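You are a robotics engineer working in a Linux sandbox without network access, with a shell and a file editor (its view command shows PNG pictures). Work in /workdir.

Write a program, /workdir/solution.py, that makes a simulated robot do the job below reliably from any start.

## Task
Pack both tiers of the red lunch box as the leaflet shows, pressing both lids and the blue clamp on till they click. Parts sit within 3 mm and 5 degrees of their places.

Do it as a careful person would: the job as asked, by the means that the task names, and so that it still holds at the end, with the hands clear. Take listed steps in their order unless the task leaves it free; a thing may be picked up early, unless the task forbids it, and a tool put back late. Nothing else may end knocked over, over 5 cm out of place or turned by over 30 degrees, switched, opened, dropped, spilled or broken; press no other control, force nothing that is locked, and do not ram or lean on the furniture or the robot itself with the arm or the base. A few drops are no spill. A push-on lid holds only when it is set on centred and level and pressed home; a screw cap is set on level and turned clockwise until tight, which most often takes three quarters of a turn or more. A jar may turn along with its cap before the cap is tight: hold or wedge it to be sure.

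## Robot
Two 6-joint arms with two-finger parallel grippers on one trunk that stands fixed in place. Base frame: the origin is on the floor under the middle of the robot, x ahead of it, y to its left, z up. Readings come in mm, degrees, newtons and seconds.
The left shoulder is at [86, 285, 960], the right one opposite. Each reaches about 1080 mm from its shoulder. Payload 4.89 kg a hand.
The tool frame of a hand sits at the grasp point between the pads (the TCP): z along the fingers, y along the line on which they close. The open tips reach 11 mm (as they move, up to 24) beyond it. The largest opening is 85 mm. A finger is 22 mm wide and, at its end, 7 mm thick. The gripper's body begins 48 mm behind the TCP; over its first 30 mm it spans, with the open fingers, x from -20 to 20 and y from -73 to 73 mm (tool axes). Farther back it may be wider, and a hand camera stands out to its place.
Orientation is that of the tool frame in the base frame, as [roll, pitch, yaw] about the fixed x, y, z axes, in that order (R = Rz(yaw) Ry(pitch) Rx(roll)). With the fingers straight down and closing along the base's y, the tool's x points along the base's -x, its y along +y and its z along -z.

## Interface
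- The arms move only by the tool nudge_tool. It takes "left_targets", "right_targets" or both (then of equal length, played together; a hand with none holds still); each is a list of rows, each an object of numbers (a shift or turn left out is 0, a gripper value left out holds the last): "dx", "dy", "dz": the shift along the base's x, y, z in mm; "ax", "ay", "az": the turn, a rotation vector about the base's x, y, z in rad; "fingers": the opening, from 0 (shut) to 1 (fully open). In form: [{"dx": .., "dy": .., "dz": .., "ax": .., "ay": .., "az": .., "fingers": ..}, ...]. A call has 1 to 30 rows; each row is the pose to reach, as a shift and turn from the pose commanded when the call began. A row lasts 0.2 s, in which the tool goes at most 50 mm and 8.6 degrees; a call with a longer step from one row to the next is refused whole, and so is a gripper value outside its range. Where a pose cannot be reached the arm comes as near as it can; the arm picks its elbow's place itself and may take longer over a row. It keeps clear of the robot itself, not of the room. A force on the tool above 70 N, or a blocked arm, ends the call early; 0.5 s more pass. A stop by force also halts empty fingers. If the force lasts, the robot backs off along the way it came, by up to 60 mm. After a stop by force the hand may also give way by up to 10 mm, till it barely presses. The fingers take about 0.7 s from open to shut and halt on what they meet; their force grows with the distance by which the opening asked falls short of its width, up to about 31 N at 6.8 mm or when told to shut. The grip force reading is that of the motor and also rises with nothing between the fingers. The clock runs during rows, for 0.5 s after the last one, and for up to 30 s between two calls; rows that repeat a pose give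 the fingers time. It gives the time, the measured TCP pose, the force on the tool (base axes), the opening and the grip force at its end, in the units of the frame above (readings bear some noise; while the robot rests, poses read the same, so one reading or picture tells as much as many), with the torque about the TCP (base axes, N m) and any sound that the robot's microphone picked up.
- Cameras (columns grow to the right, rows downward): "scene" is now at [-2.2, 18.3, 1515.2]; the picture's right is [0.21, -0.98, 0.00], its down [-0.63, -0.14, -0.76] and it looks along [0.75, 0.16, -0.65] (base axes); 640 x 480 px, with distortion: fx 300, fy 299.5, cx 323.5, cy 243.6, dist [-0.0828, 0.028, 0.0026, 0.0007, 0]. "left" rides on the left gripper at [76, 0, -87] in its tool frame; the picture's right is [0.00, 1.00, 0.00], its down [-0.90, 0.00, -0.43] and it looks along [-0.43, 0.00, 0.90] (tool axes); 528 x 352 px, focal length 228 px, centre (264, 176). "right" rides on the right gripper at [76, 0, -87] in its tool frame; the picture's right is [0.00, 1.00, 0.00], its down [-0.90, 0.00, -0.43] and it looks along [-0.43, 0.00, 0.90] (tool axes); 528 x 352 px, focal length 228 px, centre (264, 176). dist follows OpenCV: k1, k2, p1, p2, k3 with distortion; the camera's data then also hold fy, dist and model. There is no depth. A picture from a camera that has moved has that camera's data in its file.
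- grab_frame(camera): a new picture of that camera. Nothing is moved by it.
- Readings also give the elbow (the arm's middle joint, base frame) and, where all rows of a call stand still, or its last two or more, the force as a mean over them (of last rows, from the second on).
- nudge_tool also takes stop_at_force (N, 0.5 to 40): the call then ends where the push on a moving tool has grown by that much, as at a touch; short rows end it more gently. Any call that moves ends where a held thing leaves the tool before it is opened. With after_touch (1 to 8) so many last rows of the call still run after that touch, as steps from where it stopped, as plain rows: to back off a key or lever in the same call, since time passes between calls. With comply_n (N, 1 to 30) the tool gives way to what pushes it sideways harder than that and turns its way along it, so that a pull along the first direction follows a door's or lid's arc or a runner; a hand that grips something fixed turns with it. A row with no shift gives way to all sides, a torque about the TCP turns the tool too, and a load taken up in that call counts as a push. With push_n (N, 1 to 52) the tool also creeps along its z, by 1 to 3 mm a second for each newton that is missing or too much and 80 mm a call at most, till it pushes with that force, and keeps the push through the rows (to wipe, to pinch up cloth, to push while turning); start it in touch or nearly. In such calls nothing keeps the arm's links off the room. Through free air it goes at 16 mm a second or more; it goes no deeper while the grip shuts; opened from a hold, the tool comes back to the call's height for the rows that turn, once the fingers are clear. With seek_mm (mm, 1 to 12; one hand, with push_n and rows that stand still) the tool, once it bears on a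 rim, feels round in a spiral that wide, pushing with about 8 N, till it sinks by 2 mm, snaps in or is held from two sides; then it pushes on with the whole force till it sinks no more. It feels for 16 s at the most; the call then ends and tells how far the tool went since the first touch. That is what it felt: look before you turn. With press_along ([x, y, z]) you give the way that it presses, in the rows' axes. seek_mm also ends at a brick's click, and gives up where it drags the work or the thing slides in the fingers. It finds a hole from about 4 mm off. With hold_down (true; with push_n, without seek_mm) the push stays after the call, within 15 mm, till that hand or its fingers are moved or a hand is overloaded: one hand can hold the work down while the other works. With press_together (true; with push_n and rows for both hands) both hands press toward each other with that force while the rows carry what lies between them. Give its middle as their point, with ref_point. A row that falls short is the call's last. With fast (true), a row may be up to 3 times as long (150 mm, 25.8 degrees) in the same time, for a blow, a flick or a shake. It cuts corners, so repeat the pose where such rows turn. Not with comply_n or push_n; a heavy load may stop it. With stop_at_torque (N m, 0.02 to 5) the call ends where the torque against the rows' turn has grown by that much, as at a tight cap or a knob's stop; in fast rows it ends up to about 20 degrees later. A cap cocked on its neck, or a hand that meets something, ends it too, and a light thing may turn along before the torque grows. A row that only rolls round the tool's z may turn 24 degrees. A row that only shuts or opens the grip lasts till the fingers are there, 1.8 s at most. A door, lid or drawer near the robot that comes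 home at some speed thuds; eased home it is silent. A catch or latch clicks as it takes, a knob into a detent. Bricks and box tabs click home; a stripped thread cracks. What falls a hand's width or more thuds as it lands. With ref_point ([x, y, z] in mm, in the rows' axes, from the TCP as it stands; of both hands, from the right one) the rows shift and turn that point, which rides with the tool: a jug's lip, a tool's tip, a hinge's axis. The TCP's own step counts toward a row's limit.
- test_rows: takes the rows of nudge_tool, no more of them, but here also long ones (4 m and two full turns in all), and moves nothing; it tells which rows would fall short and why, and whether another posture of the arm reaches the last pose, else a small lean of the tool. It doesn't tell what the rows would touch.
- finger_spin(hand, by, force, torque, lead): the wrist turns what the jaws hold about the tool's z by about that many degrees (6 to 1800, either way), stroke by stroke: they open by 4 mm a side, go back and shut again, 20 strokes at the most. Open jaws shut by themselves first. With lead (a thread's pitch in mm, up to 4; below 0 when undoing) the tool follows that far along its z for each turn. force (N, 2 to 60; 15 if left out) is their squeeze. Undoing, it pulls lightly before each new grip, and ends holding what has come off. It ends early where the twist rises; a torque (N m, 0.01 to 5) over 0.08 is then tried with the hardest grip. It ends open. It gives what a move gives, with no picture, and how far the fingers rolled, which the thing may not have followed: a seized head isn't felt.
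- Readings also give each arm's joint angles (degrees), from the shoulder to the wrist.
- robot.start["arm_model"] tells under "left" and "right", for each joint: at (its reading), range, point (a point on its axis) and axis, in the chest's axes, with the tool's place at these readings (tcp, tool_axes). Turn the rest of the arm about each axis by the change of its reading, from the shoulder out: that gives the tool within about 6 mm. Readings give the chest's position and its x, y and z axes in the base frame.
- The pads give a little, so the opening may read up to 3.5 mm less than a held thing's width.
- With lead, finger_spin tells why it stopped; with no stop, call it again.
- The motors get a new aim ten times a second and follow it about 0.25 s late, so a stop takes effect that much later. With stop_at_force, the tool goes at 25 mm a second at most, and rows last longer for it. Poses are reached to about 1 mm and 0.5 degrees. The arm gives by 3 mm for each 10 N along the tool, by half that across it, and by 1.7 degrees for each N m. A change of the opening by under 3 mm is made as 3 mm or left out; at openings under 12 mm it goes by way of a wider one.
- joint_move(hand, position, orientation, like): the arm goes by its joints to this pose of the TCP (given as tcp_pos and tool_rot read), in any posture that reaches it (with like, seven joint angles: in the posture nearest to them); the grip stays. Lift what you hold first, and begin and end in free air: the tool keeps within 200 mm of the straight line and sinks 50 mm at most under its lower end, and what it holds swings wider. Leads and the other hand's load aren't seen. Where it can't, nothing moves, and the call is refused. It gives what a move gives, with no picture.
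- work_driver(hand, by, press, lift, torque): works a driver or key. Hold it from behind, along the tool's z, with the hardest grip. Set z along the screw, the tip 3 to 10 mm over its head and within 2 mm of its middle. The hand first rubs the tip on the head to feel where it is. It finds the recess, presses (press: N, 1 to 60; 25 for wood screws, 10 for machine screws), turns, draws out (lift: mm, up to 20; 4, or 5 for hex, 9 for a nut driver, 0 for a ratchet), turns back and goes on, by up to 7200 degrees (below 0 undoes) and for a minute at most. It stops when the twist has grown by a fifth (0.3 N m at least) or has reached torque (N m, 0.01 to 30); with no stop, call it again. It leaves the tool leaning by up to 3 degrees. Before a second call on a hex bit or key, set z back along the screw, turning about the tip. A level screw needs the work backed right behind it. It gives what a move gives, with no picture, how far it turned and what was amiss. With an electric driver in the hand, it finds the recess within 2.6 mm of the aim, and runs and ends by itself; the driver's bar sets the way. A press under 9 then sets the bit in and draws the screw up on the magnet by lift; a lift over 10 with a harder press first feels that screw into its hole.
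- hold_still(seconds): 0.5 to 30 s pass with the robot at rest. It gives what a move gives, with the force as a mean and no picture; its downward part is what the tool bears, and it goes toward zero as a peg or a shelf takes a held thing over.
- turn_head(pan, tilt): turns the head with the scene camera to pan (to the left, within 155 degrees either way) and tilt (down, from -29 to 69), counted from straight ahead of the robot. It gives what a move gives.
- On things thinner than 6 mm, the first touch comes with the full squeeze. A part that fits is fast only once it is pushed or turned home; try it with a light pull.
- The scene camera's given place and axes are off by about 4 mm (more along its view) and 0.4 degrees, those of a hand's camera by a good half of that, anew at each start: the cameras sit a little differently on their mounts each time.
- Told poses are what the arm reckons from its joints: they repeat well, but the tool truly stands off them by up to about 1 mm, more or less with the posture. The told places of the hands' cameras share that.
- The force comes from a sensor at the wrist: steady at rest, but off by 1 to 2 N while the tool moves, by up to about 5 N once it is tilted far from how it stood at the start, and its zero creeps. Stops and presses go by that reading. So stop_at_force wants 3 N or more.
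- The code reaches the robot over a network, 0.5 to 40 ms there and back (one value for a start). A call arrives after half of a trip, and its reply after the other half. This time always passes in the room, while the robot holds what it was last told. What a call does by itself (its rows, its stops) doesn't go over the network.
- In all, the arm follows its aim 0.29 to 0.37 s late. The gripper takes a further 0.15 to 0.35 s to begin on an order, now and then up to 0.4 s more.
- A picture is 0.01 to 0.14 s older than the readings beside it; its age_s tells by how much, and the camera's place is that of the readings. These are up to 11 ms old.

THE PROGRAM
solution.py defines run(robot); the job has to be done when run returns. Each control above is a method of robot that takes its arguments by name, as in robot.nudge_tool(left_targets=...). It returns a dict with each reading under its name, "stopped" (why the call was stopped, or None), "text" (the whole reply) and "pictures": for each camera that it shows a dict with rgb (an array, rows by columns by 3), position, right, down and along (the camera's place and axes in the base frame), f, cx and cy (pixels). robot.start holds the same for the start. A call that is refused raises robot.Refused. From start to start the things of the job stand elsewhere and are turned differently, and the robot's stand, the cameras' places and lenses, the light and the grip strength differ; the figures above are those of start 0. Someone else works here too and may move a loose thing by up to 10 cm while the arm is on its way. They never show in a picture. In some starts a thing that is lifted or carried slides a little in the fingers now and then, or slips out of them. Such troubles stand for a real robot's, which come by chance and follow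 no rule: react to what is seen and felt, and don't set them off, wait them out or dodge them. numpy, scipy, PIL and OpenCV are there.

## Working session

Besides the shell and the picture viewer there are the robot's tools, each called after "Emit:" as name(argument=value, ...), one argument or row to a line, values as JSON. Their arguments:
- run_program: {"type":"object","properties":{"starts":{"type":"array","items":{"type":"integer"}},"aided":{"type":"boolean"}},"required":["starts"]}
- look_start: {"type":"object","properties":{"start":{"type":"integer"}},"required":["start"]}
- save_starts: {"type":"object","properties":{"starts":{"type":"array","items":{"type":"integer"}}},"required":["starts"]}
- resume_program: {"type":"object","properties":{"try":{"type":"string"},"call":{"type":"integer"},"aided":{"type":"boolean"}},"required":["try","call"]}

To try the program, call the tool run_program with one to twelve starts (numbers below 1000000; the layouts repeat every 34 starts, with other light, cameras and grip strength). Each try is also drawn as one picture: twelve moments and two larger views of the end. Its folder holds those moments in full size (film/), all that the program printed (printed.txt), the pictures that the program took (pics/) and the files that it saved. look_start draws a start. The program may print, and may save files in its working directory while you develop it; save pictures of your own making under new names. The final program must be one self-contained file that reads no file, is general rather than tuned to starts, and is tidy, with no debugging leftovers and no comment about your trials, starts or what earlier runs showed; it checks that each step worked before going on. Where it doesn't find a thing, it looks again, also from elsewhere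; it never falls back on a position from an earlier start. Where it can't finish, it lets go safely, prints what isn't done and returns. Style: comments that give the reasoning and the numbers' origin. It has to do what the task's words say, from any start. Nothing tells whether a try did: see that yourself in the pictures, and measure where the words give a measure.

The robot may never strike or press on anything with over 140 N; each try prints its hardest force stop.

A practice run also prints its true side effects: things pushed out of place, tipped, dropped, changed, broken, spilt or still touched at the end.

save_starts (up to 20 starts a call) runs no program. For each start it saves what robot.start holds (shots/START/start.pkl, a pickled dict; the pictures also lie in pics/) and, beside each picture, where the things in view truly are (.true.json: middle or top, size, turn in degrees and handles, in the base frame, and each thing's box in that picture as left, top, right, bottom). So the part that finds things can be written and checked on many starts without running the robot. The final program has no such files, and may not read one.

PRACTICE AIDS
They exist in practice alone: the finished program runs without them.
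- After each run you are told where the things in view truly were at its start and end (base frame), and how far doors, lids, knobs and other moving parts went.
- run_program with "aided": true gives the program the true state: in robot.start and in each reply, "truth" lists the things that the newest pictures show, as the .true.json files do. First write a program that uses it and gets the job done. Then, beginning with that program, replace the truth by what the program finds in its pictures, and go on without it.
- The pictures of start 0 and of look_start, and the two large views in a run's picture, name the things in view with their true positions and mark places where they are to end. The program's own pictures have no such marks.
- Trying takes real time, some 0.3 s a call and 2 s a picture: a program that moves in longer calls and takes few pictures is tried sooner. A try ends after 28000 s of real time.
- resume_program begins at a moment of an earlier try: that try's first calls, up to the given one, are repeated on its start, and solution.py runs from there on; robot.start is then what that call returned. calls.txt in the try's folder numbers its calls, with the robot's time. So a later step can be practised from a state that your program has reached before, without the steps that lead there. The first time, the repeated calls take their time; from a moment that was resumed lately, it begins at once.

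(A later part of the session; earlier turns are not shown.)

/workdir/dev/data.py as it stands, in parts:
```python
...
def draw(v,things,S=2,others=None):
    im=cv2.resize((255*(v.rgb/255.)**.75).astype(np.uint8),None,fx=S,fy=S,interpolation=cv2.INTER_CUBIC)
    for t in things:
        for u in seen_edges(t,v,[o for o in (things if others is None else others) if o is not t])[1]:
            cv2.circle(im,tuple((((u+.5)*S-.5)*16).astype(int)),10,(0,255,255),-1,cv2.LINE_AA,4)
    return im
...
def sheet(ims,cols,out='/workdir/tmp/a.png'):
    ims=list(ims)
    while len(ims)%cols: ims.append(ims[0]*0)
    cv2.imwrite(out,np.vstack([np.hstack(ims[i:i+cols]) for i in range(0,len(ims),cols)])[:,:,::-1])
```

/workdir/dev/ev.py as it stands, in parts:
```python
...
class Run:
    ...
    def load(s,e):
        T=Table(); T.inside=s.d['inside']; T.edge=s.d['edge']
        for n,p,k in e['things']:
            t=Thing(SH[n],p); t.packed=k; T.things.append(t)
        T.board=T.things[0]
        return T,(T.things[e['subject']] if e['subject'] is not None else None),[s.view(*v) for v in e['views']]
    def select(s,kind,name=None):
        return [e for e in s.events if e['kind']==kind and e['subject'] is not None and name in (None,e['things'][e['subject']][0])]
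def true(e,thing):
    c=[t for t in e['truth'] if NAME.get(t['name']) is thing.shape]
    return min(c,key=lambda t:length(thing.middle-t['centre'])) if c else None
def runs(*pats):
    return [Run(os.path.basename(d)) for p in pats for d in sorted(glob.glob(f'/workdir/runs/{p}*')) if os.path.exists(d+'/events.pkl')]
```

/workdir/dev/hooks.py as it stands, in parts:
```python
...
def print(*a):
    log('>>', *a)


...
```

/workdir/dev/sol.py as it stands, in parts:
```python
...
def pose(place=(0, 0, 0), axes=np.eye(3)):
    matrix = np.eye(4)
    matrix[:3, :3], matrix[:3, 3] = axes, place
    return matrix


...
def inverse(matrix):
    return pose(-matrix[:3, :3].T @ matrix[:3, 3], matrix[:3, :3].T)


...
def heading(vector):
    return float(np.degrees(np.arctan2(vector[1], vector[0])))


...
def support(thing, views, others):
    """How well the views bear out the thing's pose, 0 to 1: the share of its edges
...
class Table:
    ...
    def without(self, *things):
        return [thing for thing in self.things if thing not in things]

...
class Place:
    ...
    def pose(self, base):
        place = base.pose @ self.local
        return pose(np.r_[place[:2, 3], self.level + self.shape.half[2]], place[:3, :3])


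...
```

Emit:
run_program(
  starts=[34,37,38],
  aided=true,
)

```text
start 34: the program ran to its end; ended at 975 s after 444 calls; force stops 0; side effects: none; picture: runs/018_start34/film.png
truly, at the start (base frame, mm): lunch box middle [755.0, 228.0, 753.0], turned -175.0 degrees; box divider middle [579.0, 204.0, 747.0], turned -176.0 degrees; side dish tier middle [723.0, 380.0, 753.0], turned -1.0 degrees; rice roll middle [730.0, -286.0, 745.0], turned -9.0 degrees; rice roll middle [951.0, 115.0, 745.0], turned 38.0 degrees; rice roll middle [885.0, -261.0, 745.0], turned 135.0 degrees; sesame toast finger middle [689.0, 107.0, 746.0], turned 60.0 degrees; sesame toast finger middle [732.0, -66.0, 752.0], turned -127.0 degrees; salad cup middle [916.0, 242.0, 743.0], turned -135.0 degrees; stew cup middle [675.0, 9.0, 755.0], turned -78.0 degrees; omelette slice middle [880.0, 139.0, 740.0], turned 11.0 degrees; omelette slice middle [587.0, -143.0, 742.0], turned 82.0 degrees; small sausage middle [854.0, -108.0, 751.0], turned 169.0 degrees; small sausage middle [987.0, -218.0, 739.0], turned 43.0 degrees; cherry tomato middle [593.0, -211.0, 741.0], turned -22.0 degrees; cherry tomato middle [710.0, -169.0, 753.0], turned -171.0 degrees
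truly, at the end (base frame, mm): lunch box middle [755.0, 228.0, 753.0], turned -175.0 degrees; box divider middle [579.0, 204.0, 747.0], turned -176.0 degrees; side dish tier middle [723.0, 380.0, 753.0], turned -1.0 degrees; rice roll middle [730.0, -286.0, 745.0], turned -10.0 degrees; rice roll middle [954.0, 117.0, 745.0], turned 38.0 degrees; rice roll middle [886.0, -261.0, 745.0], turned 135.0 degrees; sesame toast finger middle [690.0, 107.0, 746.0], turned 60.0 degrees; sesame toast finger middle [733.0, -66.0, 752.0], turned -127.0 degrees; salad cup middle [916.0, 242.0, 743.0], turned -135.0 degrees; stew cup middle [675.0, 9.0, 755.0], turned -78.0 degrees; omelette slice middle [880.0, 138.0, 740.0], turned 11.0 degrees; omelette slice middle [587.0, -143.0, 742.0], turned 81.0 degrees; small sausage middle [854.0, -108.0, 751.0], turned 169.0 degrees; small sausage middle [987.0, -218.0, 739.0], turned 43.0 degrees; cherry tomato middle [593.0, -211.0, 741.0], turned -21.0 degrees; cherry tomato middle [710.0, -169.0, 753.0], turned -170.0 degrees
[443] >> The lunch box is packed and closed.

start 37: the program ran to its end; ended at 975 s after 450 calls; force stops 0; side effects: bx rice broken; picture: runs/018_start37/film.png
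truly, at the start (base frame, mm): lunch box middle [815.0, -17.0, 753.0], turned -90.0 degrees; box divider middle [705.0, 67.0, 747.0], turned 172.0 degrees; side dish tier middle [690.0, 208.0, 753.0], turned 3.0 degrees; rice roll middle [965.0, -326.0, 745.0], turned -10.0 degrees; rice roll middle [650.0, -510.0, 745.0], turned 69.0 degrees; rice roll middle [865.0, -177.0, 757.0], turned 164.0 degrees; sesame toast finger middle [622.0, -398.0, 752.0], turned -177.0 degrees; sesame toast finger middle [587.0, -130.0, 740.0], turned -20.0 degrees; salad cup middle [596.0, -28.0, 743.0], turned -144.0 degrees; stew cup middle [847.0, -297.0, 755.0], turned 38.0 degrees; omelette slice middle [657.0, -68.0, 742.0], turned 83.0 degrees; omelette slice middle [960.0, -208.0, 742.0], turned -18.0 degrees; small sausage middle [890.0, -407.0, 751.0], turned -1.0 degrees; small sausage middle [757.0, -299.0, 751.0], turned -29.0 degrees; cherry tomato middle [730.0, -489.0, 741.0], turned -133.0 degrees; cherry tomato middle [810.0, -184.0, 753.0], turned 150.0 degrees
truly, at the end (base frame, mm): lunch box middle [815.0, -17.0, 753.0], turned -90.0 degrees; box divider middle [705.0, 67.0, 747.0], turned 172.0 degrees; side dish tier middle [746.0, 217.0, 753.0], turned 4.0 degrees; rice roll middle [967.0, -326.0, 745.0], turned -10.0 degrees; rice roll middle [649.0, -510.0, 745.0], turned 69.0 degrees; rice roll middle [866.0, -177.0, 757.0], turned 164.0 degrees; sesame toast finger middle [623.0, -399.0, 752.0], turned -177.0 degrees; sesame toast finger middle [587.0, -130.0, 740.0], turned -19.0 degrees; salad cup middle [596.0, -28.0, 743.0], turned -144.0 degrees; stew cup middle [847.0, -297.0, 755.0], turned 38.0 degrees; omelette slice middle [657.0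, -68.0, 742.0], turned 84.0 degrees; omelette slice middle [960.0, -208.0, 742.0], turned -19.0 degrees; small sausage middle [890.0, -407.0, 751.0], turned -1.0 degrees; small sausage middle [757.0, -299.0, 751.0], turned -29.0 degrees; cherry tomato middle [730.0, -490.0, 741.0], turned -134.0 degrees; cherry tomato middle [810.0, -184.0, 753.0], turned 152.0 degrees
[448] >> The lunch box is packed and closed.

start 38: the program ran to its end; ended at 1028 s after 450 calls; force stops 0; side effects: bx rice broken; picture: runs/018_start38/film.png
truly, at the start (base frame, mm): lunch box middle [756.0, 77.0, 753.0], turned -90.0 degrees; box divider middle [643.0, 266.0, 747.0], turned -33.0 degrees; side dish tier middle [826.0, 297.0, 753.0], turned 12.0 degrees; rice roll middle [590.0, -34.0, 745.0], turned -1.0 degrees; rice roll middle [600.0, -383.0, 745.0], turned 60.0 degrees; rice roll middle [955.0, -256.0, 752.0], turned -89.0 degrees; sesame toast finger middle [742.0, -367.0, 748.0], turned -16.0 degrees; sesame toast finger middle [614.0, -138.0, 746.0], turned -147.0 degrees; salad cup middle [755.0, -176.0, 755.0], turned 102.0 degrees; stew cup middle [807.0, -365.0, 750.0], turned 174.0 degrees; omelette slice middle [590.0, 38.0, 742.0], turned 68.0 degrees; omelette slice middle [666.0, -268.0, 754.0], turned 21.0 degrees; small sausage middle [779.0, -100.0, 751.0], turned 56.0 degrees; small sausage middle [921.0, 122.0, 739.0], turned 9.0 degrees; cherry tomato middle [867.0, 42.0, 741.0], turned -164.0 degrees; cherry tomato middle [920.0, -324.0, 753.0], turned -128.0 degrees
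truly, at the end (base frame, mm): 
[448] >> The lunch box is packed and closed.
```

```bash
cd /workdir; for s in 34 37 38; do echo $s; grep "GRIP\|lifted\|>>" runs/018_start$s/log.txt | cut -d' ' -f2- | cut -c1-200; done
```

```text
34
GRIP omelette slice left 40.3 2.5 -0.1/0.9 +0.3/0.9 -1.1/1.8 -1.1/1.0 -1.1/1.7 -1.1/1.9 +0.3/1.1 -0.7/1.6 -0.7/1.5 -0.1/1.1 +0.3/0.9 -1.1/1.8
    lifted 36.7 err [ 1.  -0.2  0.2] yaw -0.3 tilt 0/0
GRIP omelette slice left 40.3 3.5 +0.3/0.8! -0.4/1.1 -0.1/1.1 -1.4/1.7 -0.4/1.1 +0.3/1.5 -1.4/1.4 -0.4/1.8 -0.1/0.9 -1.4/1.7 -0.1/1.1 -0.1/0.2!
    lifted 36.4 err [-0.5  1.6  0. ] yaw -0.1 tilt 90/90
GRIP rice roll right 52.0 3 +0.3/1.7 +0.6/1.2! -0.7/2.1 +0.3/1.1 -1.4/1.9! +0.3/1.5 -0.7/1.5 +0.3/1.3 -1.4/2.3 +0.0/2.3 +0.6/1.1 +0.0/1.9
    lifted 49.0 err [0.1 0.1 0.5] yaw 0.3 tilt 0/0
GRIP rice roll right 52.0 4.2 +0.5/1.2! -0.2/1.2 +0.1/1.3! -1.6/1.8 +0.1/1.1 -1.6/1.5 +0.1/1.3 -0.5/1.1 -0.9/1.3 +0.1/0.9! +0.1/0.8! -0.9/1.3
    lifted 46.9 err [ 0.2 -0.2  1. ] yaw 0.1 tilt 180/180
GRIP rice roll left 52.0 10 +1.5/4.9 +1.2/5.5 +1.9/4.8 +1.5/5.1 +1.2/5.0 +1.5/4.9 +1.5/5.2 +1.2/5.1 +1.2/5.5 +1.5/5.0 +1.2/5.5 +0.8/5.0
    lifted 42.8 err [-2.  -1.4  1.8] yaw 0.3 tilt 5/0
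GRIP tomato left 23.8 1.4 +0.4/0.7 +0.4/0.5 +0.4/1.7 +0.4/0.4 +0.4/1.1 +0.4/1.2 -0.3/3.8 +0.4/0.7 +0.4/1.8 +0.4/0.8 +0.4/0.0 +0.4/1.2
    lifted 22.8 err [-0.  -0.1 -0.9] yaw 0.0 tilt 0/0
GRIP tomato left 23.8 4 +2.3/5.3 +2.3/6.5 +2.3/6.3 +2.3/6.0 +2.3/6.3 +2.3/6.3 +2.3/6.3 +2.3/5.1 +2.3/6.4 +2.3/5.9 +2.3/6.2 +2.3/6.2
    lifted 22.1 err [ 0.7  0.6 -0.5] yaw 0.0 tilt 0/0
GRIP toast finger left 52.0 1.2 +0.5/1.5! +0.5/0.4 +0.5/2.0 -0.5/4.3 -0.1/2.3! +0.5/0.9 +0.9/1.1 -0.1/1.8 +0.5/0.9 -0.1/1.6 +0.5/1.3 +0.9/0.5
    lifted 51.7 err [0.5 0.2 1. ] yaw 0.5 tilt 0/0
GRIP toast finger left 52.0 3.2 +1.5/5.1 +1.2/5.5 +1.5/4.6 +1.2/6.0 +1.5/4.1 +1.2/4.9 +1.2/5.9 +1.5/4.3 +1.5/5.0 +1.2/5.6 +1.5/3.9 +1.2/5.4
    lifted 50.0 err [-0.1 -0.3  1.2] yaw 1.6 tilt 15/15
>> The lunch box is packed and closed.
37
GRIP omelette slice right 40.3 2.5 -0.6/1.4 -0.3/2.0 -1.0/1.3 -0.6/1.4 -0.3/1.0 -0.6/1.6 -0.3/1.1 -0.6/1.5 -0.3/1.2 -0.6/1.4 -1.0/2.2 -0.6/1.5
    lifted 36.8 err [-0.3 -0.1  1. ] yaw 0.4 tilt 0/0
GRIP omelette slice left 40.3 3.5 -0.8/2.1 -0.3/1.3 -0.8/1.6 +0.7/1.1! +0.0/1.2 -0.8/1.4 +0.4/0.5! +0.0/1.4 -1.3/0.9 -1.3/1.1 -0.8/1.4 -0.8/1.1
    lifted 36.0 err [-1.3  0.1 -0.5] yaw 0.1 tilt 0/0
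GRIP rice roll right 52.0 3 -1.0/0.9 -1.5/2.1 +0.2/1.7 -1.5/0.9 +0.2/0.6 -1.0/1.2 -0.5/1.7 -1.0/1.3 -0.5/1.5 +0.2/1.3 -1.0/1.2 +0.2/0.9!
    lifted 49.2 err [-0.1  0.4  0.6] yaw -0.3 tilt 0/1
GRIP rice roll right 52.0 4.2 +0.2/1.3 -1.3/2.8 -1.3/2.6 +0.2/1.5 +0.2/1.2 -1.3/1.8 -1.0/2.1 +0.7/1.8! +0.7/0.8! +0.2/1.0! -1.3/1.8 +0.2/1.7
    lifted 48.0 err [-1.3  0.3 -0.7] yaw -0.0 tilt 0/1
GRIP rice roll right 52.0 10 +0.8/1.6! -1.5/3.6 +0.8/1.5! -1.5/3.6 -2.0/3.6 -1.5/3.1 +0.5/2.2 +0.5/2.4 -1.2/2.8 -1.2/3.0 -1.2/3.6 +0.5/1.9!
    lifted 42.5 err [-1.1  0.3 -0.7] yaw -0.5 tilt 0/0
GRIP tomato right 23.8 1.4 +0.4/0.8 +0.4/0.4 +0.1/1.5 +0.1/0.4 +0.4/0.1 +0.1/1.0 +0.1/0.9 +0.4/0.4 +0.1/1.3 +0.1/0.2 +0.4/0.1 +0.1/1.1
    lifted 22.5 err [ 0.6  1.7 -0.5] yaw 0.0 tilt 0/1
GRIP tomato right 23.8 4 +2.2/6.4 +2.2/5.7 +2.2/5.7 +2.2/5.7 +2.2/7.0 +2.2/6.4 +2.2/7.3 +2.2/7.3 +2.2/6.8 +2.2/5.9 +2.2/6.1 +2.2/6.3
    lifted 22.0 err [-0.3  0.7 -0.4] yaw 0.0 tilt 0/1
GRIP toast finger right 52.0 1.2 +0.4/1.8! +0.4/1.7 +0.4/1.1! +0.4/2.3 +0.4/2.0! +0.4/1.9! +0.4/1.5! +0.4/1.5 +0.4/1.6! +0.4/1.9 +0.4/1.9! +0.4/2.5
    lifted 51.2 err [-1.3 -0.1 -0.8] yaw -0.3 tilt 3/0
GRIP toast finger left 52.0 3.2 +1.7/5.1 +1.7/5.4 +1.7/5.1 +1.7/4.3 +1.2/5.6 +1.7/4.8 +1.2/6.1 +1.7/4.9 +1.2/5.4 +1.2/5.5 +1.2/6.0 +1.7/4.5
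    lifted 50.5 err [ 0.3 -0.3  0.7] yaw 0.2 tilt 0/0
>> The lunch box is packed and closed.
38
GRIP omelette slice right 40.3 2.5 -0.2/1.4 +0.2/1.5 -0.9/1.1 +0.2/1.3 -0.9/2.1 +0.2/1.0 -1.4/1.1 -0.2/1.2 +0.2/1.4 -1.4/2.1 -0.2/1.2 -0.2/1.4!
    lifted 37.6 err [-0.5 -0.9  1.8] yaw 0.3 tilt 0/0
GRIP omelette slice left 40.3 3.5 -0.4/2.2 +0.1/1.9 +0.1/0.8 -1.2/2.5 -1.6/2.3 -0.8/2.8 -1.2/2.6 +0.1/1.7 -1.6/2.3 +0.1/1.3 +0.1/1.6 -1.2/2.6
    lifted 35.6 err [ 0.9 -0.7  0.6] yaw 0.2 tilt 0/1
GRIP rice roll right 52.0 3 -0.2/1.4 +0.2/1.0 -1.0/1.3 +0.2/1.9 -1.4/1.7 -0.2/0.6 +0.2/1.4 -1.4/1.3 -0.2/1.1 +0.2/1.3 -0.2/1.3 +0.2/1.2
    lifted 49.2 err [-0.1  0.2  0.8] yaw 0.2 tilt 180/180
GRIP rice roll right 32.4 4.2 +0.2/2.5 -0.1/3.9 +0.2/2.8 +0.2/2.8 -1.0/4.1 -0.6/3.7 -0.6/3.5 -0.1/2.8 +0.2/2.9 -0.1/2.9 +0.6/2.5 +0.2/2.8
    lifted 28.1 (no truth)
GRIP rice roll left 52.0 10 +0.8/5.1 +1.2/5.3 +1.2/5.6 +0.4/3.4! +0.4/3.0 +0.0/1.4! -0.4/1.8 +0.0/1.6 +0.0/1.4 -1.6/2.2 +0.0/1.9 -1.6/2.1!
    lifted 40.4 (no truth)
GRIP tomato right 23.8 1.4 +0.4/1.9 +0.4/1.1 +0.4/2.0 +0.4/1.3 +0.4/0.9 +0.4/2.1 +0.4/1.5 +0.4/0.5 +0.4/1.6 +0.4/1.5 +0.4/1.1 +0.4/2.3
    lifted 22.8 (no truth)
GRIP tomato left 23.8 4 +1.8/6.0 +1.4/7.6 +1.8/6.0 +1.4/8.7 +1.8/5.9 +1.4/7.8 +1.8/5.9 +1.4/8.2 +1.8/5.6 +1.4/8.7 +1.8/6.1 +1.4/8.3
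    lifted 21.2 (no truth)
GRIP toast finger right 52.0 1.2 +0.3/1.4 -0.0/2.1 -0.8/5.4 -0.8/5.2 -0.8/5.5 -0.4/5.4 -0.8/4.9 -0.8/5.6 -0.4/5.2 -0.8/5.3 -0.8/5.6 -0.8/5.7
    lifted 50.0 (no truth)
GRIP toast finger left 52.0 3.2 +1.2/6.0 +1.6/5.0 +1.2/6.0! +1.2/5.5 +1.2/5.8! +1.2/5.6 +1.2/6.5! +1.2/4.8 +1.2/6.2! +1.6/5.0 +0.4/2.0! +0.4/1.2
    lifted 49.2 (no truth)
>> The lunch box is packed and closed.
```

```bash
cd /workdir/dev; cat > e5.py <<'EOF'
from ev import *
ims=[]
for r in runs('012'):
    for e in r.select('load','divider')[:(1 if '38' not in r.name else 5)]:
        T,t,vs=r.load(e); tr=true(e,t); v=vs[0]
        print(r.name,e['call'],inverse(v.tool)[:3,:3]@(np.array(tr['centre'])-t.middle) if tr else None,tr and (tr['tilt'],tr['yaw']+90-heading(t.pose[:3,0])),support(t,vs,T.without(t)))
        ims.append(draw(v,[t],3)[100:900,660:924])
sheet(ims,8)
EOF
python e5.py; grep "feel\|in hand\|follow" ../runs/012_start38/printed.txt | tail -22 | cut -c1-150
```

```text
012_start34 71 [ 0.21 -0.72  0.55] (0, 179.5) 0.07457563341832665
012_start36 70 [ 1.11  0.37 -0.24] (0, 0.3000000000000176) 0.09189754587068567
012_start37 93 [0.87 0.51 1.05] (1, 179.8) 0.08621187788522114
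012_start38 69 [0.65 0.   5.55] (1, -0.5000000000000013) 0.049807566070454334
012_start38 87 [0.4  0.2  1.25] (0, -0.1000000000000008) 0.07539489962175396
012_start38 105 [1.36 0.73 1.06] (0, 0.4000000000000048) 0.043667460867966246
012_start38 140 [ 2.02  0.02 -0.24] (0, -0.5000000000000013) 0.04135609327162673
012_start38 158 [1.14 0.43 0.04] (0, -0.4000000000000076) 0.07130879326994691
[105 215s]   in hand s0.10 shift [0. 0. 0.] turn [0. 0. 0.] opening 2.8 err [ 1.4 -0.7  1. ] yaw -0.4 tilt 0/0
[140 282s]   in hand s0.10 shift [0. 0. 0.] turn [0. 0. 0.] opening 2.8 err [ 2.  -0.  -0.3] yaw 0.5 tilt 0/0
[158 317s]   in hand s0.10 shift [0. 0. 0.] turn [0. 0. 0.] opening 2.8 err [ 1.1 -0.4  0. ] yaw 0.4 tilt 0/0
[176 353s]   in hand s0.10 shift [0. 0. 0.] turn [0. 0. 0.] opening 2.8 err [ 1.2 -0.3  1.4] yaw 0.5 tilt 0/0
[194 389s]   in hand s0.46 shift [-0.9 -0.7  9.9] turn [-0.1  3.2 -0.4] opening 2.8 err [ 2.2 -1.4 -9.5] yaw 0.7 tilt 3/1
[194 389s]   follow lunch box s0.62 moved [0.4 0.  0. ] -0.20 err [ 0.6 -0.7  0. ] yaw 0.1 tilt 0/0
[197 395s]   feel above 34.8 F [-0.6  0.9  1.1]>[-0.1  1.1  6.3] T [-12.  -7.   0.]>[-13.  20.  -1.] -> [-0.   0.6  0. ]
[201 400s]   feel above 34.7 F [0.  1.  0.6]>[0.4 1.3 6.3] T [-12.   4.   0.]>[-16.  25.  -1.] -> [-0.  -0.6  0. ]
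[205 404s]   feel above 34.4 F [-0.1  1.1  1.2]>[-0.2  1.4  5.8] T [-15.   2.   1.]>[-13.  29.   0.] -> [-0.   1.2  0. ]
[209 409s]   feel above 34.8 F [-0.3  1.2  0.8]>[-0.4  1.   4.1] T [-16.   0.   1.]>[-13.   9.   1.] -> [-0.  -1.2  0. ]
[213 414s]   feel above 34.6 F [-0.3  1.   1.2]>[-0.5  0.8  4.5] T [-14.   0.   0.]>[-9.  8.  1.] -> [ 0.   1.8 -0. ]
[217 419s]   feel above 34.3 F [0.1 1.2 1.2]>[-0.3  1.1  4. ] T [-16.   1.   0.]>[-14.  18.   0.] -> [-0.  -1.8  0. ]
[221 424s]   feel above 34.6 F [0.2 1.  1. ]>[0.  1.2 6.1] T [-13.   3.   0.]>[-13.  21.  -1.] -> [ 0.   2.4 -0. ]
[225 429s]   feel above 34.4 F [-0.1  1.3  0.6]>[0.5 1.1 5.8] T [-17.   0.   0.]>[-13.  26.  -1.] -> [-0.  -2.4  0. ]
[229 433s]   feel above 34.3 F [-0.1  0.9  1.3]>[-0.5  1.   4.4] T [-12.   1.  -1.]>[-11.  14.  -1.] -> [ 0.  3. -0.]
[233 438s]   feel above 34.1 F [-0.3  1.1  1.3]>[-0.8  1.1  4.4] T [-15.  -3.   1.]>[-11.  20.   1.] -> [ 0. -3. -0.]
[237 443s]   feel above 34.8 F [-0.2  1.3  1.3]>[0.1 0.8 6.2] T [-16.  -1.   0.]>[-7. 20.  0.] -> [-0.   3.6  0. ]
[241 448s]   feel above 34.6 F [-0.2  0.9  1.2]>[-0.1  1.1  6.6] T [-9.  1.  3.]>[-13.  17.   1.] -> [ 0.  -3.6 -0. ]
[245 453s]   feel above 34.6 F [-0.2  0.7  1.3]>[0.5 1.2 5.9] T [-9.  5.  1.]>[-13.  26.  -1.] -> [-0.   4.2  0. ]
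[249 458s]   feel above 34.3 F [-0.5  0.7  1.2]>[-0.9  0.8  6.6] T [-8. -3.  2.]>[-18.  27.   4.] -> [ 0.  -4.2 -0. ]
[270 497s]   in hand s0.10 shift [0. 0. 0.] turn [0. 0. 0.] opening 2.8 err [ 1.4 -0.1  0.1] yaw 0.4 tilt 0/0
[288 533s]   in hand s0.10 shift [0. 0. 0.] turn [0. 0. 0.] opening 2.8 err [ 0.9 -0.2 -0.7] yaw 0.5 tilt 0/0
```

View /workdir/tmp/a.png

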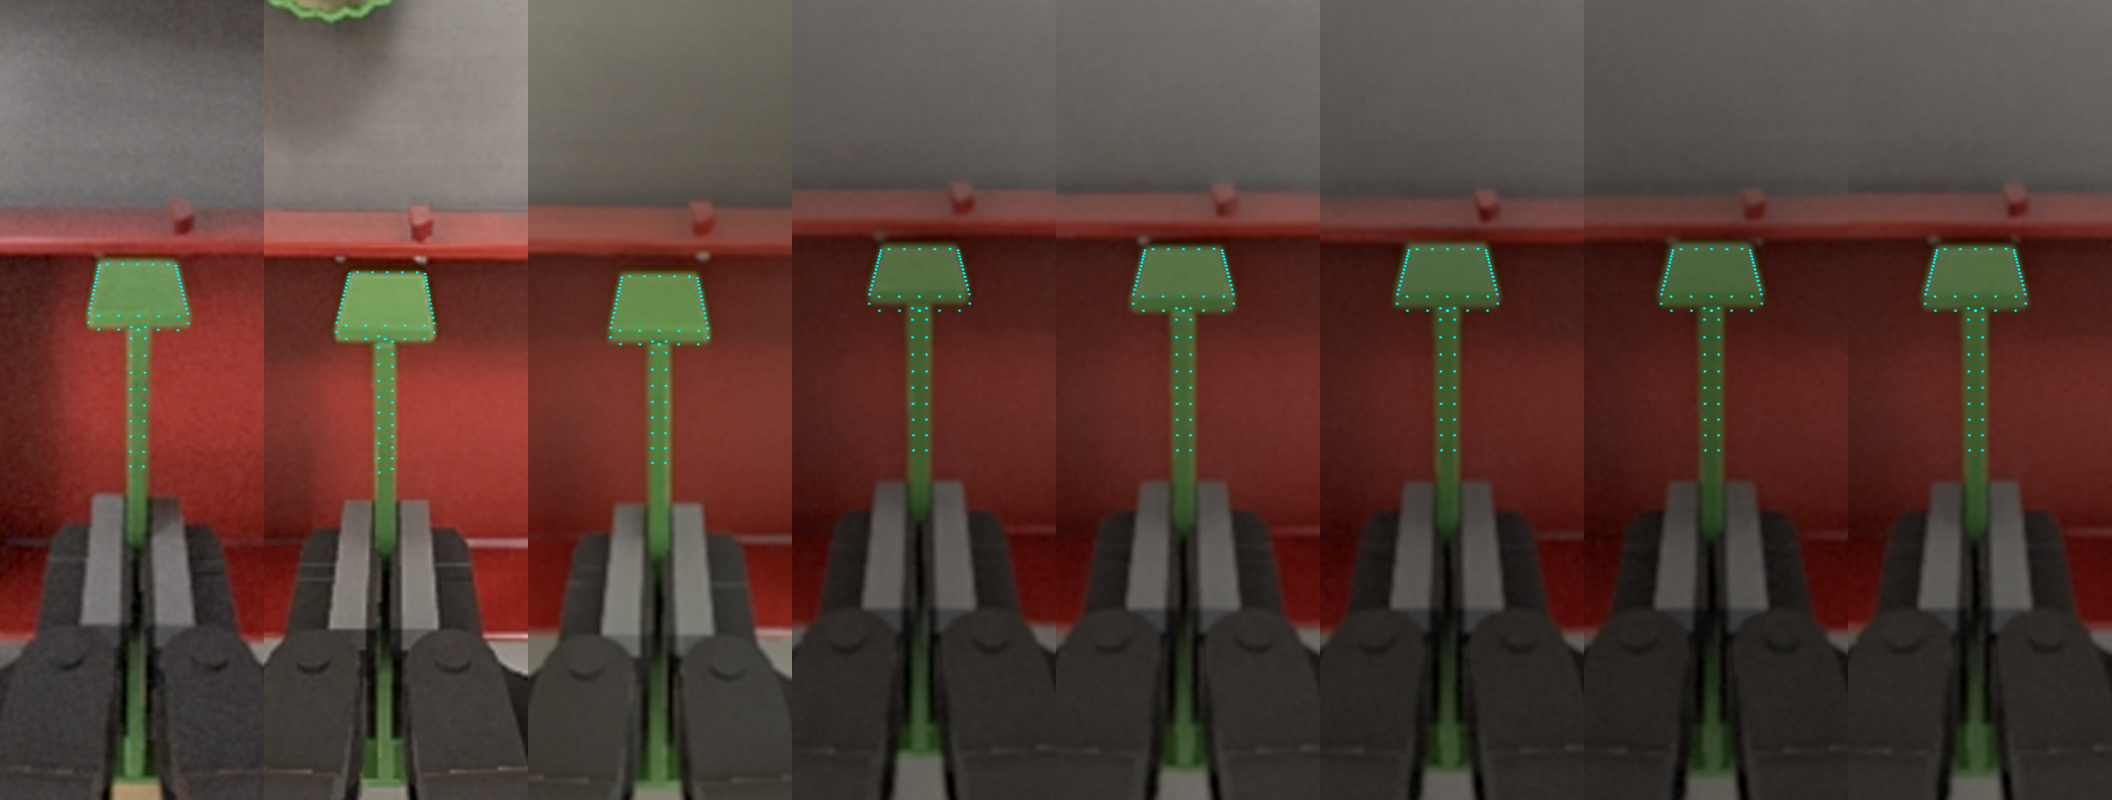

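```bash
cd /workdir; wc -l src/*.py dev/*.py; cat src/a_geometry.py src/b_shapes.py
```

```text
   159 src/a_geometry.py
   164 src/b_shapes.py
   332 src/c_vision.py
   397 src/d_table.py
   273 src/e_arm.py
   194 src/f_plan.py
   427 src/g_job.py
     5 dev/build.py
    31 dev/data.py
    11 dev/e1.py
    16 dev/e2.py
     7 dev/e3.py
     4 dev/e4.py
     8 dev/e5.py
     3 dev/ed.py
    28 dev/ev.py
    24 dev/exp1.py
    26 dev/exp2.py
    17 dev/exp3.py
    22 dev/exp4.py
    23 dev/exp5.py
    29 dev/exp6.py
    81 dev/explib.py
   176 dev/hooks.py
    34 dev/m1.py
    27 dev/m2.py
    45 dev/m3.py
    83 dev/meas.py
    28 dev/shapefit.py
  1946 dev/sol.py
   105 dev/survey_prog.py
     7 dev/t1.py
    15 dev/t10.py
    26 dev/t11.py
     8 dev/t12.py
    18 dev/t13.py
    20 dev/t2.py
    10 dev/t3.py
    22 dev/t4.py
    15 dev/t5.py
    12 dev/t6.py
    14 dev/t7.py
    10 dev/t8.py
    17 dev/t9.py
  4919 total
"""Pack the two-tier lunch box as its leaflet shows.

The hand cameras survey the table and a 3-D model of every part is fitted to the
edges in their pictures.  Each part is then looked at closely, gripped, measured
again in the hand, set into its place and measured there.  A part that lies on its
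side, or that no single arm can take to its place, is first set down upright on a
free spot.  Lengths are in mm, angles in degrees, forces in N; a pose is a 4 x 4
matrix in the base frame.
"""
import collections
import copy
import functools
import itertools

import cv2
import numpy as np
from scipy import ndimage
from scipy.spatial import ConvexHull, cKDTree
from scipy.spatial.transform import Rotation

X, Y, Z = np.eye(3)


class Trouble(Exception):
    """Something that keeps the job from being finished."""


class Mishap(Exception):
    """Something that spoils one move; a fresh look and another try may mend it."""


# ------------------------------------------------------------------ geometry

def pose(place=(0, 0, 0), axes=np.eye(3)):
    matrix = np.eye(4)
    matrix[:3, :3], matrix[:3, 3] = axes, place
    return matrix


def turn(vector):
    """Rotation matrix of a rotation vector in degrees."""
    return cv2.Rodrigues(np.radians(np.asarray(vector, float)))[0]


def turn_vector(axes):
    return Rotation.from_matrix(axes).as_rotvec(degrees=True)


def inverse(matrix):
    return pose(-matrix[:3, :3].T @ matrix[:3, 3], matrix[:3, :3].T)


def moved(matrix, points):
    return points @ matrix[:3, :3].T + matrix[:3, 3]


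def shifted(matrix, shift):
    return pose(matrix[:3, 3] + shift, matrix[:3, :3])


def unit(vector):
    return vector / np.maximum(np.linalg.norm(vector, axis=-1, keepdims=True), 1e-9)


def length(vector):
    return float(np.linalg.norm(vector))


def angle(a, b):
    return float(np.degrees(np.arccos(np.clip(a @ b, -1, 1))))


def heading(vector):
    return float(np.degrees(np.arctan2(vector[1], vector[0])))


def turn_onto(a, b):
    """The shortest rotation that takes direction a to direction b."""
    axis = np.cross(a, b)
    if length(axis) < 1e-6:
        axis = np.cross(a, X if abs(a[0]) < 0.9 else Y)
    return turn(unit(axis) * angle(a, b))


def block(xs, ys, zs):
    return np.array(list(itertools.product(xs, ys, zs)), float)


def rounded(long, wide, radius, z, steps=4, x=0):
    """The corners of a level rectangle with rounded corners, anticlockwise."""
    points = []
    for k, (sx, sy) in enumerate(((1, 1), (-1, 1), (-1, -1), (1, -1))):
        for a in np.radians(np.linspace(90 * k, 90 * k + 90, steps)):
            points.append((x + sx * (long / 2 - radius) + radius * np.cos(a),
                           sy * (wide / 2 - radius) + radius * np.sin(a), z))
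    return np.array(points)


def slab(long, wide, radius, low, high, x=0):
    return np.vstack([rounded(long, wide, radius, z, x=x) for z in (low, high)])


def lathed(profile, steps=20):
    """Points of a body of revolution about z; the profile lists (radius, z)."""
    around = np.linspace(0, 2 * np.pi, steps, endpoint=False)
    return np.array([(r * np.cos(a), r * np.sin(a), z) for r, z in profile for a in around])


def wall(thick, low, high):
    """The 172 x 104 wall of a box part, as convex pieces."""
    rings = [rounded(172 - 2 * t, 104 - 2 * t, 12 - t, z, 3) for t in (0, thick) for z in (low, high)]
    return [np.array([ring[k] for ring in rings for k in (i - 1, i)]) for i in range(12)]


def edge_rows(a, b, normal, other, inner, spacing):
    """Samples of the edge a-b: place, direction, the two faces' normals, and
    whether it also shows when both faces are in view."""
    count = max(1, round(length(b - a) / spacing))
    places = a + np.outer((np.arange(count) + 0.5) / count, b - a)
    return np.hstack([places, np.tile(np.r_[unit(b - a), normal, other, inner], (count, 1))])


def hull_edges(points, spacing):
    hull = ConvexHull(points)
    rows = []
    for i, (face, neighbours) in enumerate(zip(hull.simplices, hull.neighbors)):
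        for k, j in enumerate(neighbours):
            normal, other = hull.equations[[i, j], :3]
            bend = angle(normal, other)
            if j > i and bend > 1:
                rows.append(edge_rows(*points[np.delete(face, k)], normal, other, bend > 70, spacing))
    return np.vstack(rows)


def loop_edges(loop, spacing, facing=None):
    """Samples of a line drawn on a surface that faces one way, or else outward."""
    rows = []
    for a, b in zip(loop, np.roll(loop, 1, 0)):
        normal = unit((a + b) / 2 - loop.mean(0)) if facing is None else facing
        rows.append(edge_rows(a, b, normal, normal, True, spacing))
    return np.vstack(rows)


def skin(points, spacing):
    """Points all over the hull of these points, each with its normal."""
    hull = ConvexHull(points)
    rows = []
    for face, plane in zip(hull.simplices, hull.equations):
        corners = points[face]
        n = int(np.linalg.norm(corners - np.roll(corners, 1, 0), axis=1).max() / spacing) + 1
        i, j = np.triu_indices(n + 1)
        places = np.c_[i, j - i, n - j] @ corners / n
        rows.append(np.hstack([places, np.tile(plane[:3], (len(places), 1))]))
    rows = np.vstack(rows)
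    return rows[np.unique(np.floor(rows[:, :3] / spacing + 0.37), axis=0, return_index=True)[1]]


def hull_planes(points):
    return np.unique(ConvexHull(points).equations.round(3), axis=0)


# -------------------------------------------------------------------- shapes

class Shape:
    """A rigid part: convex solids, and the edges that a camera can see of them.

    The solids are given standing on z = 0 with their length along x; the part's own
    frame sits in their middle.  `outline` replaces the solids where their edges
    would not be the visible ones, and `lines` adds loops as (points, facing).
    """

    def __init__(self, name, colour, solids, outline=None, lines=(), form='flat'):
        self.name, self.colour, self.form = name, colour, form
        corners = np.vstack(solids)
        self.half = np.ptp(corners, axis=0) / 2
        middle = Z * self.half[2]
        self.radius = np.linalg.norm(corners - middle, axis=1).max()
        self.corners = (corners - middle)[ConvexHull(corners).vertices]
        self.outline = [points - middle for points in outline or solids]
        self.planes = [hull_planes(points - middle) for points in solids]
        spacing = float(np.clip(self.radius / 20, 1.5, 6))
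        self.edges = np.vstack([hull_edges(points, spacing) for points in self.outline]
                               + [loop_edges(loop - middle, spacing, facing) for loop, facing in lines])
        self.skin = np.vstack([skin(points - middle, 2 if self.radius < 150 else 5) for points in solids])
        self.sparse = self.skin[np.random.default_rng(0).permutation(len(self.skin))[:150]]


def lying(points, height):
    """Lays a body that was built along z down along x, its axis at this height."""
    return points[:, ::-1] + Z * height


def cushion(size, radius):
    """A block with all edges rounded."""
    fan = unit(np.array([v for v in itertools.product((0, 1), repeat=3) if any(v)], float))
    octant = np.array(size) / 2 - radius + radius * fan
    return np.vstack([octant * signs for signs in block(*[(-1, 1)] * 3)]) + Z * size[2] / 2


def ball(radius, height):
    return lathed([(radius * np.cos(a), height / 2 * (1 + np.sin(a)))
                   for a in np.radians(np.linspace(-82, 82, 11))])


def roll_section(x, inset=0.0):
    """A section through a rice roll: a superellipse, 32.4 wide and 30.8 high with the grains."""
    around = np.linspace(0, 2 * np.pi, 24, endpoint=False)
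    y, z = (np.sign(value) * np.abs(value) ** 0.76 for value in (np.cos(around), np.sin(around)))
    return np.c_[np.full(24, x), (16.2 - inset) * y, 15.4 + (15.4 - inset) * z]


def cup(name, colour):
    return Shape(name, colour, [lathed([(18.3, 0), (22.4, 27)], 24)], form='round')


# Sizes as measured with the hand cameras and by touch.
BOX = Shape('lunch box', 'red',
            wall(3, 0, 46) + [slab(166, 98, 9, 0, 4)]
            + [block((x - 2, x + 2), (52 * s, 55.5 * s), (10, 40)) for x in (-17, 17) for s in (-1, 1)],
            outline=[np.vstack([slab(172, 104, 12, 1.7, 46), rounded(169, 101, 10.5, 0)])],
            lines=[(rounded(166, 98, 9, 46), Z)])
DIVIDER = Shape('divider', 'green',
                [block((-46.5, 46.5), (-1, 1), (0, 34))]
                + [block((46.5 * s, 48.5 * s), (-7, 7), (0, 34)) for s in (-1, 1)])
INNER_LID = Shape('white lid', 'white',
                  wall(6.5, 7, 21) + [slab(165, 97, 8.5, 0, 2.5), block((-30, 30), (-3, 3), (2.5, 15))],
                  outline=[slab(172, 104, 12, 7, 21)], lines=[(rounded(159, 91, 5.5, 21), Z)])
TIER = Shape('upper tier', 'black', wall(3, 7, 46) + [slab(158, 90, 5, 0, 9.5)],
             outline=[slab(172, 104, 12, 7, 46)])
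LID = Shape('red lid', 'red',
            [slab(172, 104, 12, 7, 9.7), slab(165, 97, 8.5, 0, 7)]
            + [slab(52, 26, 8, 9.7, 21.5, x) for x in (-42.5, 42.5)],
            outline=[slab(172, 104, 12, 7, 9.7)])
CLAMP = Shape('clamp', 'blue',
              [block((-55.5, 55.5), (-14, 14), (92.5, 95)), block((-25, 25), (-4, 4), (95, 115))]
              + [block((53 * s, 55.5 * s), (-14, 14), (0, 92.5)) for s in (-1, 1)])
ROLL = Shape('rice roll', 'rice',
             [np.vstack([roll_section(s * x, inset) for s in (-1, 1) for x, inset in ((21, 0), (26, 3.9))])],
             lines=[(roll_section(x), None) for x in (-8.7, 8.7)], form='long')
TOAST = Shape('toast finger', 'toast', [block((-26, 26), (-11.4, 11.4), (0, 19.4))], form='long')
OMELETTE = Shape('omelette slice', 'yellow', [cushion((40.3, 20.3, 24.2), 5)], form='long')
SAUSAGE = Shape('sausage', 'sausage',
                [lying(lathed([(r, s * x) for r, x in ((8.8, 14.2), (7.6, 18), (4.8, 20.9), (1.5, 22))
                               for s in (-1, 1)], 16), 8.8)], form='long')
SALAD, STEW = cup('salad cup', 'salad'), cup('stew cup', 'orange')
TOMATO = Shape('tomato', 'tomato', [ball(11.9, 22)], form='round')
BROCCOLI = Shape('broccoli', 'green', [ball(11.9, 24.4)], form='round')
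BOARD = Shape('board', 'wood', [slab(320, 310, 15, 0, 12)], outline=[slab(320, 310, 15, 11.8, 12)])
# An A3 sheet that leans back by 30 degrees, toward +y.
LEAFLET = Shape('leaflet', 'white',
                [block((-210, 210), (0, 1), (-148.5, 148.5)) @ turn(X * 30) + Z * 129])

# Ranges of hue, saturation and brightness, in a picture that is balanced on the
# grey table and scaled so that the table's brightness is 1.
COLOURS = {
    'table': ((-60, 300), (0, 0.13), (0.5, 1.35)),
    'white': ((-60, 300), (0, 0.2), (1.17, 9)),
    'black': ((-60, 300), (0, 0.45), (0, 0.42)),
    'red': ((-12, 10), (0.45, 1), (0.2, 9)),
    'tomato': ((-8, 10), (0.5, 1), (0.5, 9)),
    'sausage': ((7.5, 19), (0.35, 0.78), (0.45, 9)),
    'orange': ((10, 31), (0.55, 1), (0.3, 9)),
    'wood': ((27, 44), (0.2, 0.62), (0.4, 9)),
    'yellow': ((38, 52), (0.56, 1), (0.5, 9)),
    'green': ((70, 160), (0.22, 1), (0.12, 9)),
    'blue': ((205, 245), (0.28, 1), (0.12, 9)),
}
# Colours that may be taken for one another.
LOOK_ALIKES = ({'red', 'tomato', 'sausage', 'orange'}, {'orange', 'toast', 'yellow', 'salad'},
               {'green', 'salad'}, {'white', 'black', 'rice'}, {'rice', 'salad'})


class Thing:
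    """One thing on the table: a shape and where it is believed to be."""

    def __init__(self, shape, place):
        self.shape, self.pose = shape, place
        self.score = 0.0     # how well the pictures bear the pose out, 0 to 1
        self.packed = shape is BOX      # whether it goes along with the box

    @property
    def middle(self):
        return self.pose[:3, 3]

    @property
    def tilt(self):
        return angle(self.pose[:3, 2], Z)

    def corners(self):
        return moved(self.pose, self.shape.corners)

    def cloud(self):
        return moved(self.pose, self.shape.skin[:, :3])

    def covers(self, points, margin=0):
        """Which points lie over its rectangular footprint."""
        local = moved(inverse(self.pose), points)
        return (np.abs(local[..., :2]) < self.shape.half[:2] + margin).all(-1)


# ------------------------------------------------------------------- gripper

def tip_reach(opening):
    """How far the tips reach beyond the TCP: they swing on links of 57.5 mm."""
    return np.sqrt(57.5 ** 2 - (opening / 2 - 5.7) ** 2) - 33


def hand_blocks(opening):
    """The hand as blocks (x0, x1, y0, y1, z0, z1) in the tool frame, mirrored in y.
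    The outline was measured from the other hand's camera."""
    gap, tip = opening / 2, tip_reach(opening)
    return np.array([
        (-11, 11, gap, gap + 7, tip - 38, tip),                   # pad
        (-7.5, 7.5, gap + 7, gap + 13.5, tip - 38, tip - 6.5),    # its backing
        (-15, 15, gap, gap + 15.5, tip - 47, tip - 38),           # knuckle
        (-14, 14, gap, gap + 24, tip - 47, tip - 42),
        (-18, 18, gap, gap + 35, tip - 62, tip - 45),             # outer link
        (-20, 20, 0, max(gap + 42, 66), -105, tip - 60),
        (-20, 20, 0, 40, -105, -48),                              # palm
        (-39, 39, 0, 42, -200, -98),                              # body
        (-58, -30, 0, 18, -130, -83),                             # housing
        (30, 94, 0, 16, -130, -78),                               # camera on its stalk
        (-62, 62, 0, 62, -305, -180)])                            # wrist
```

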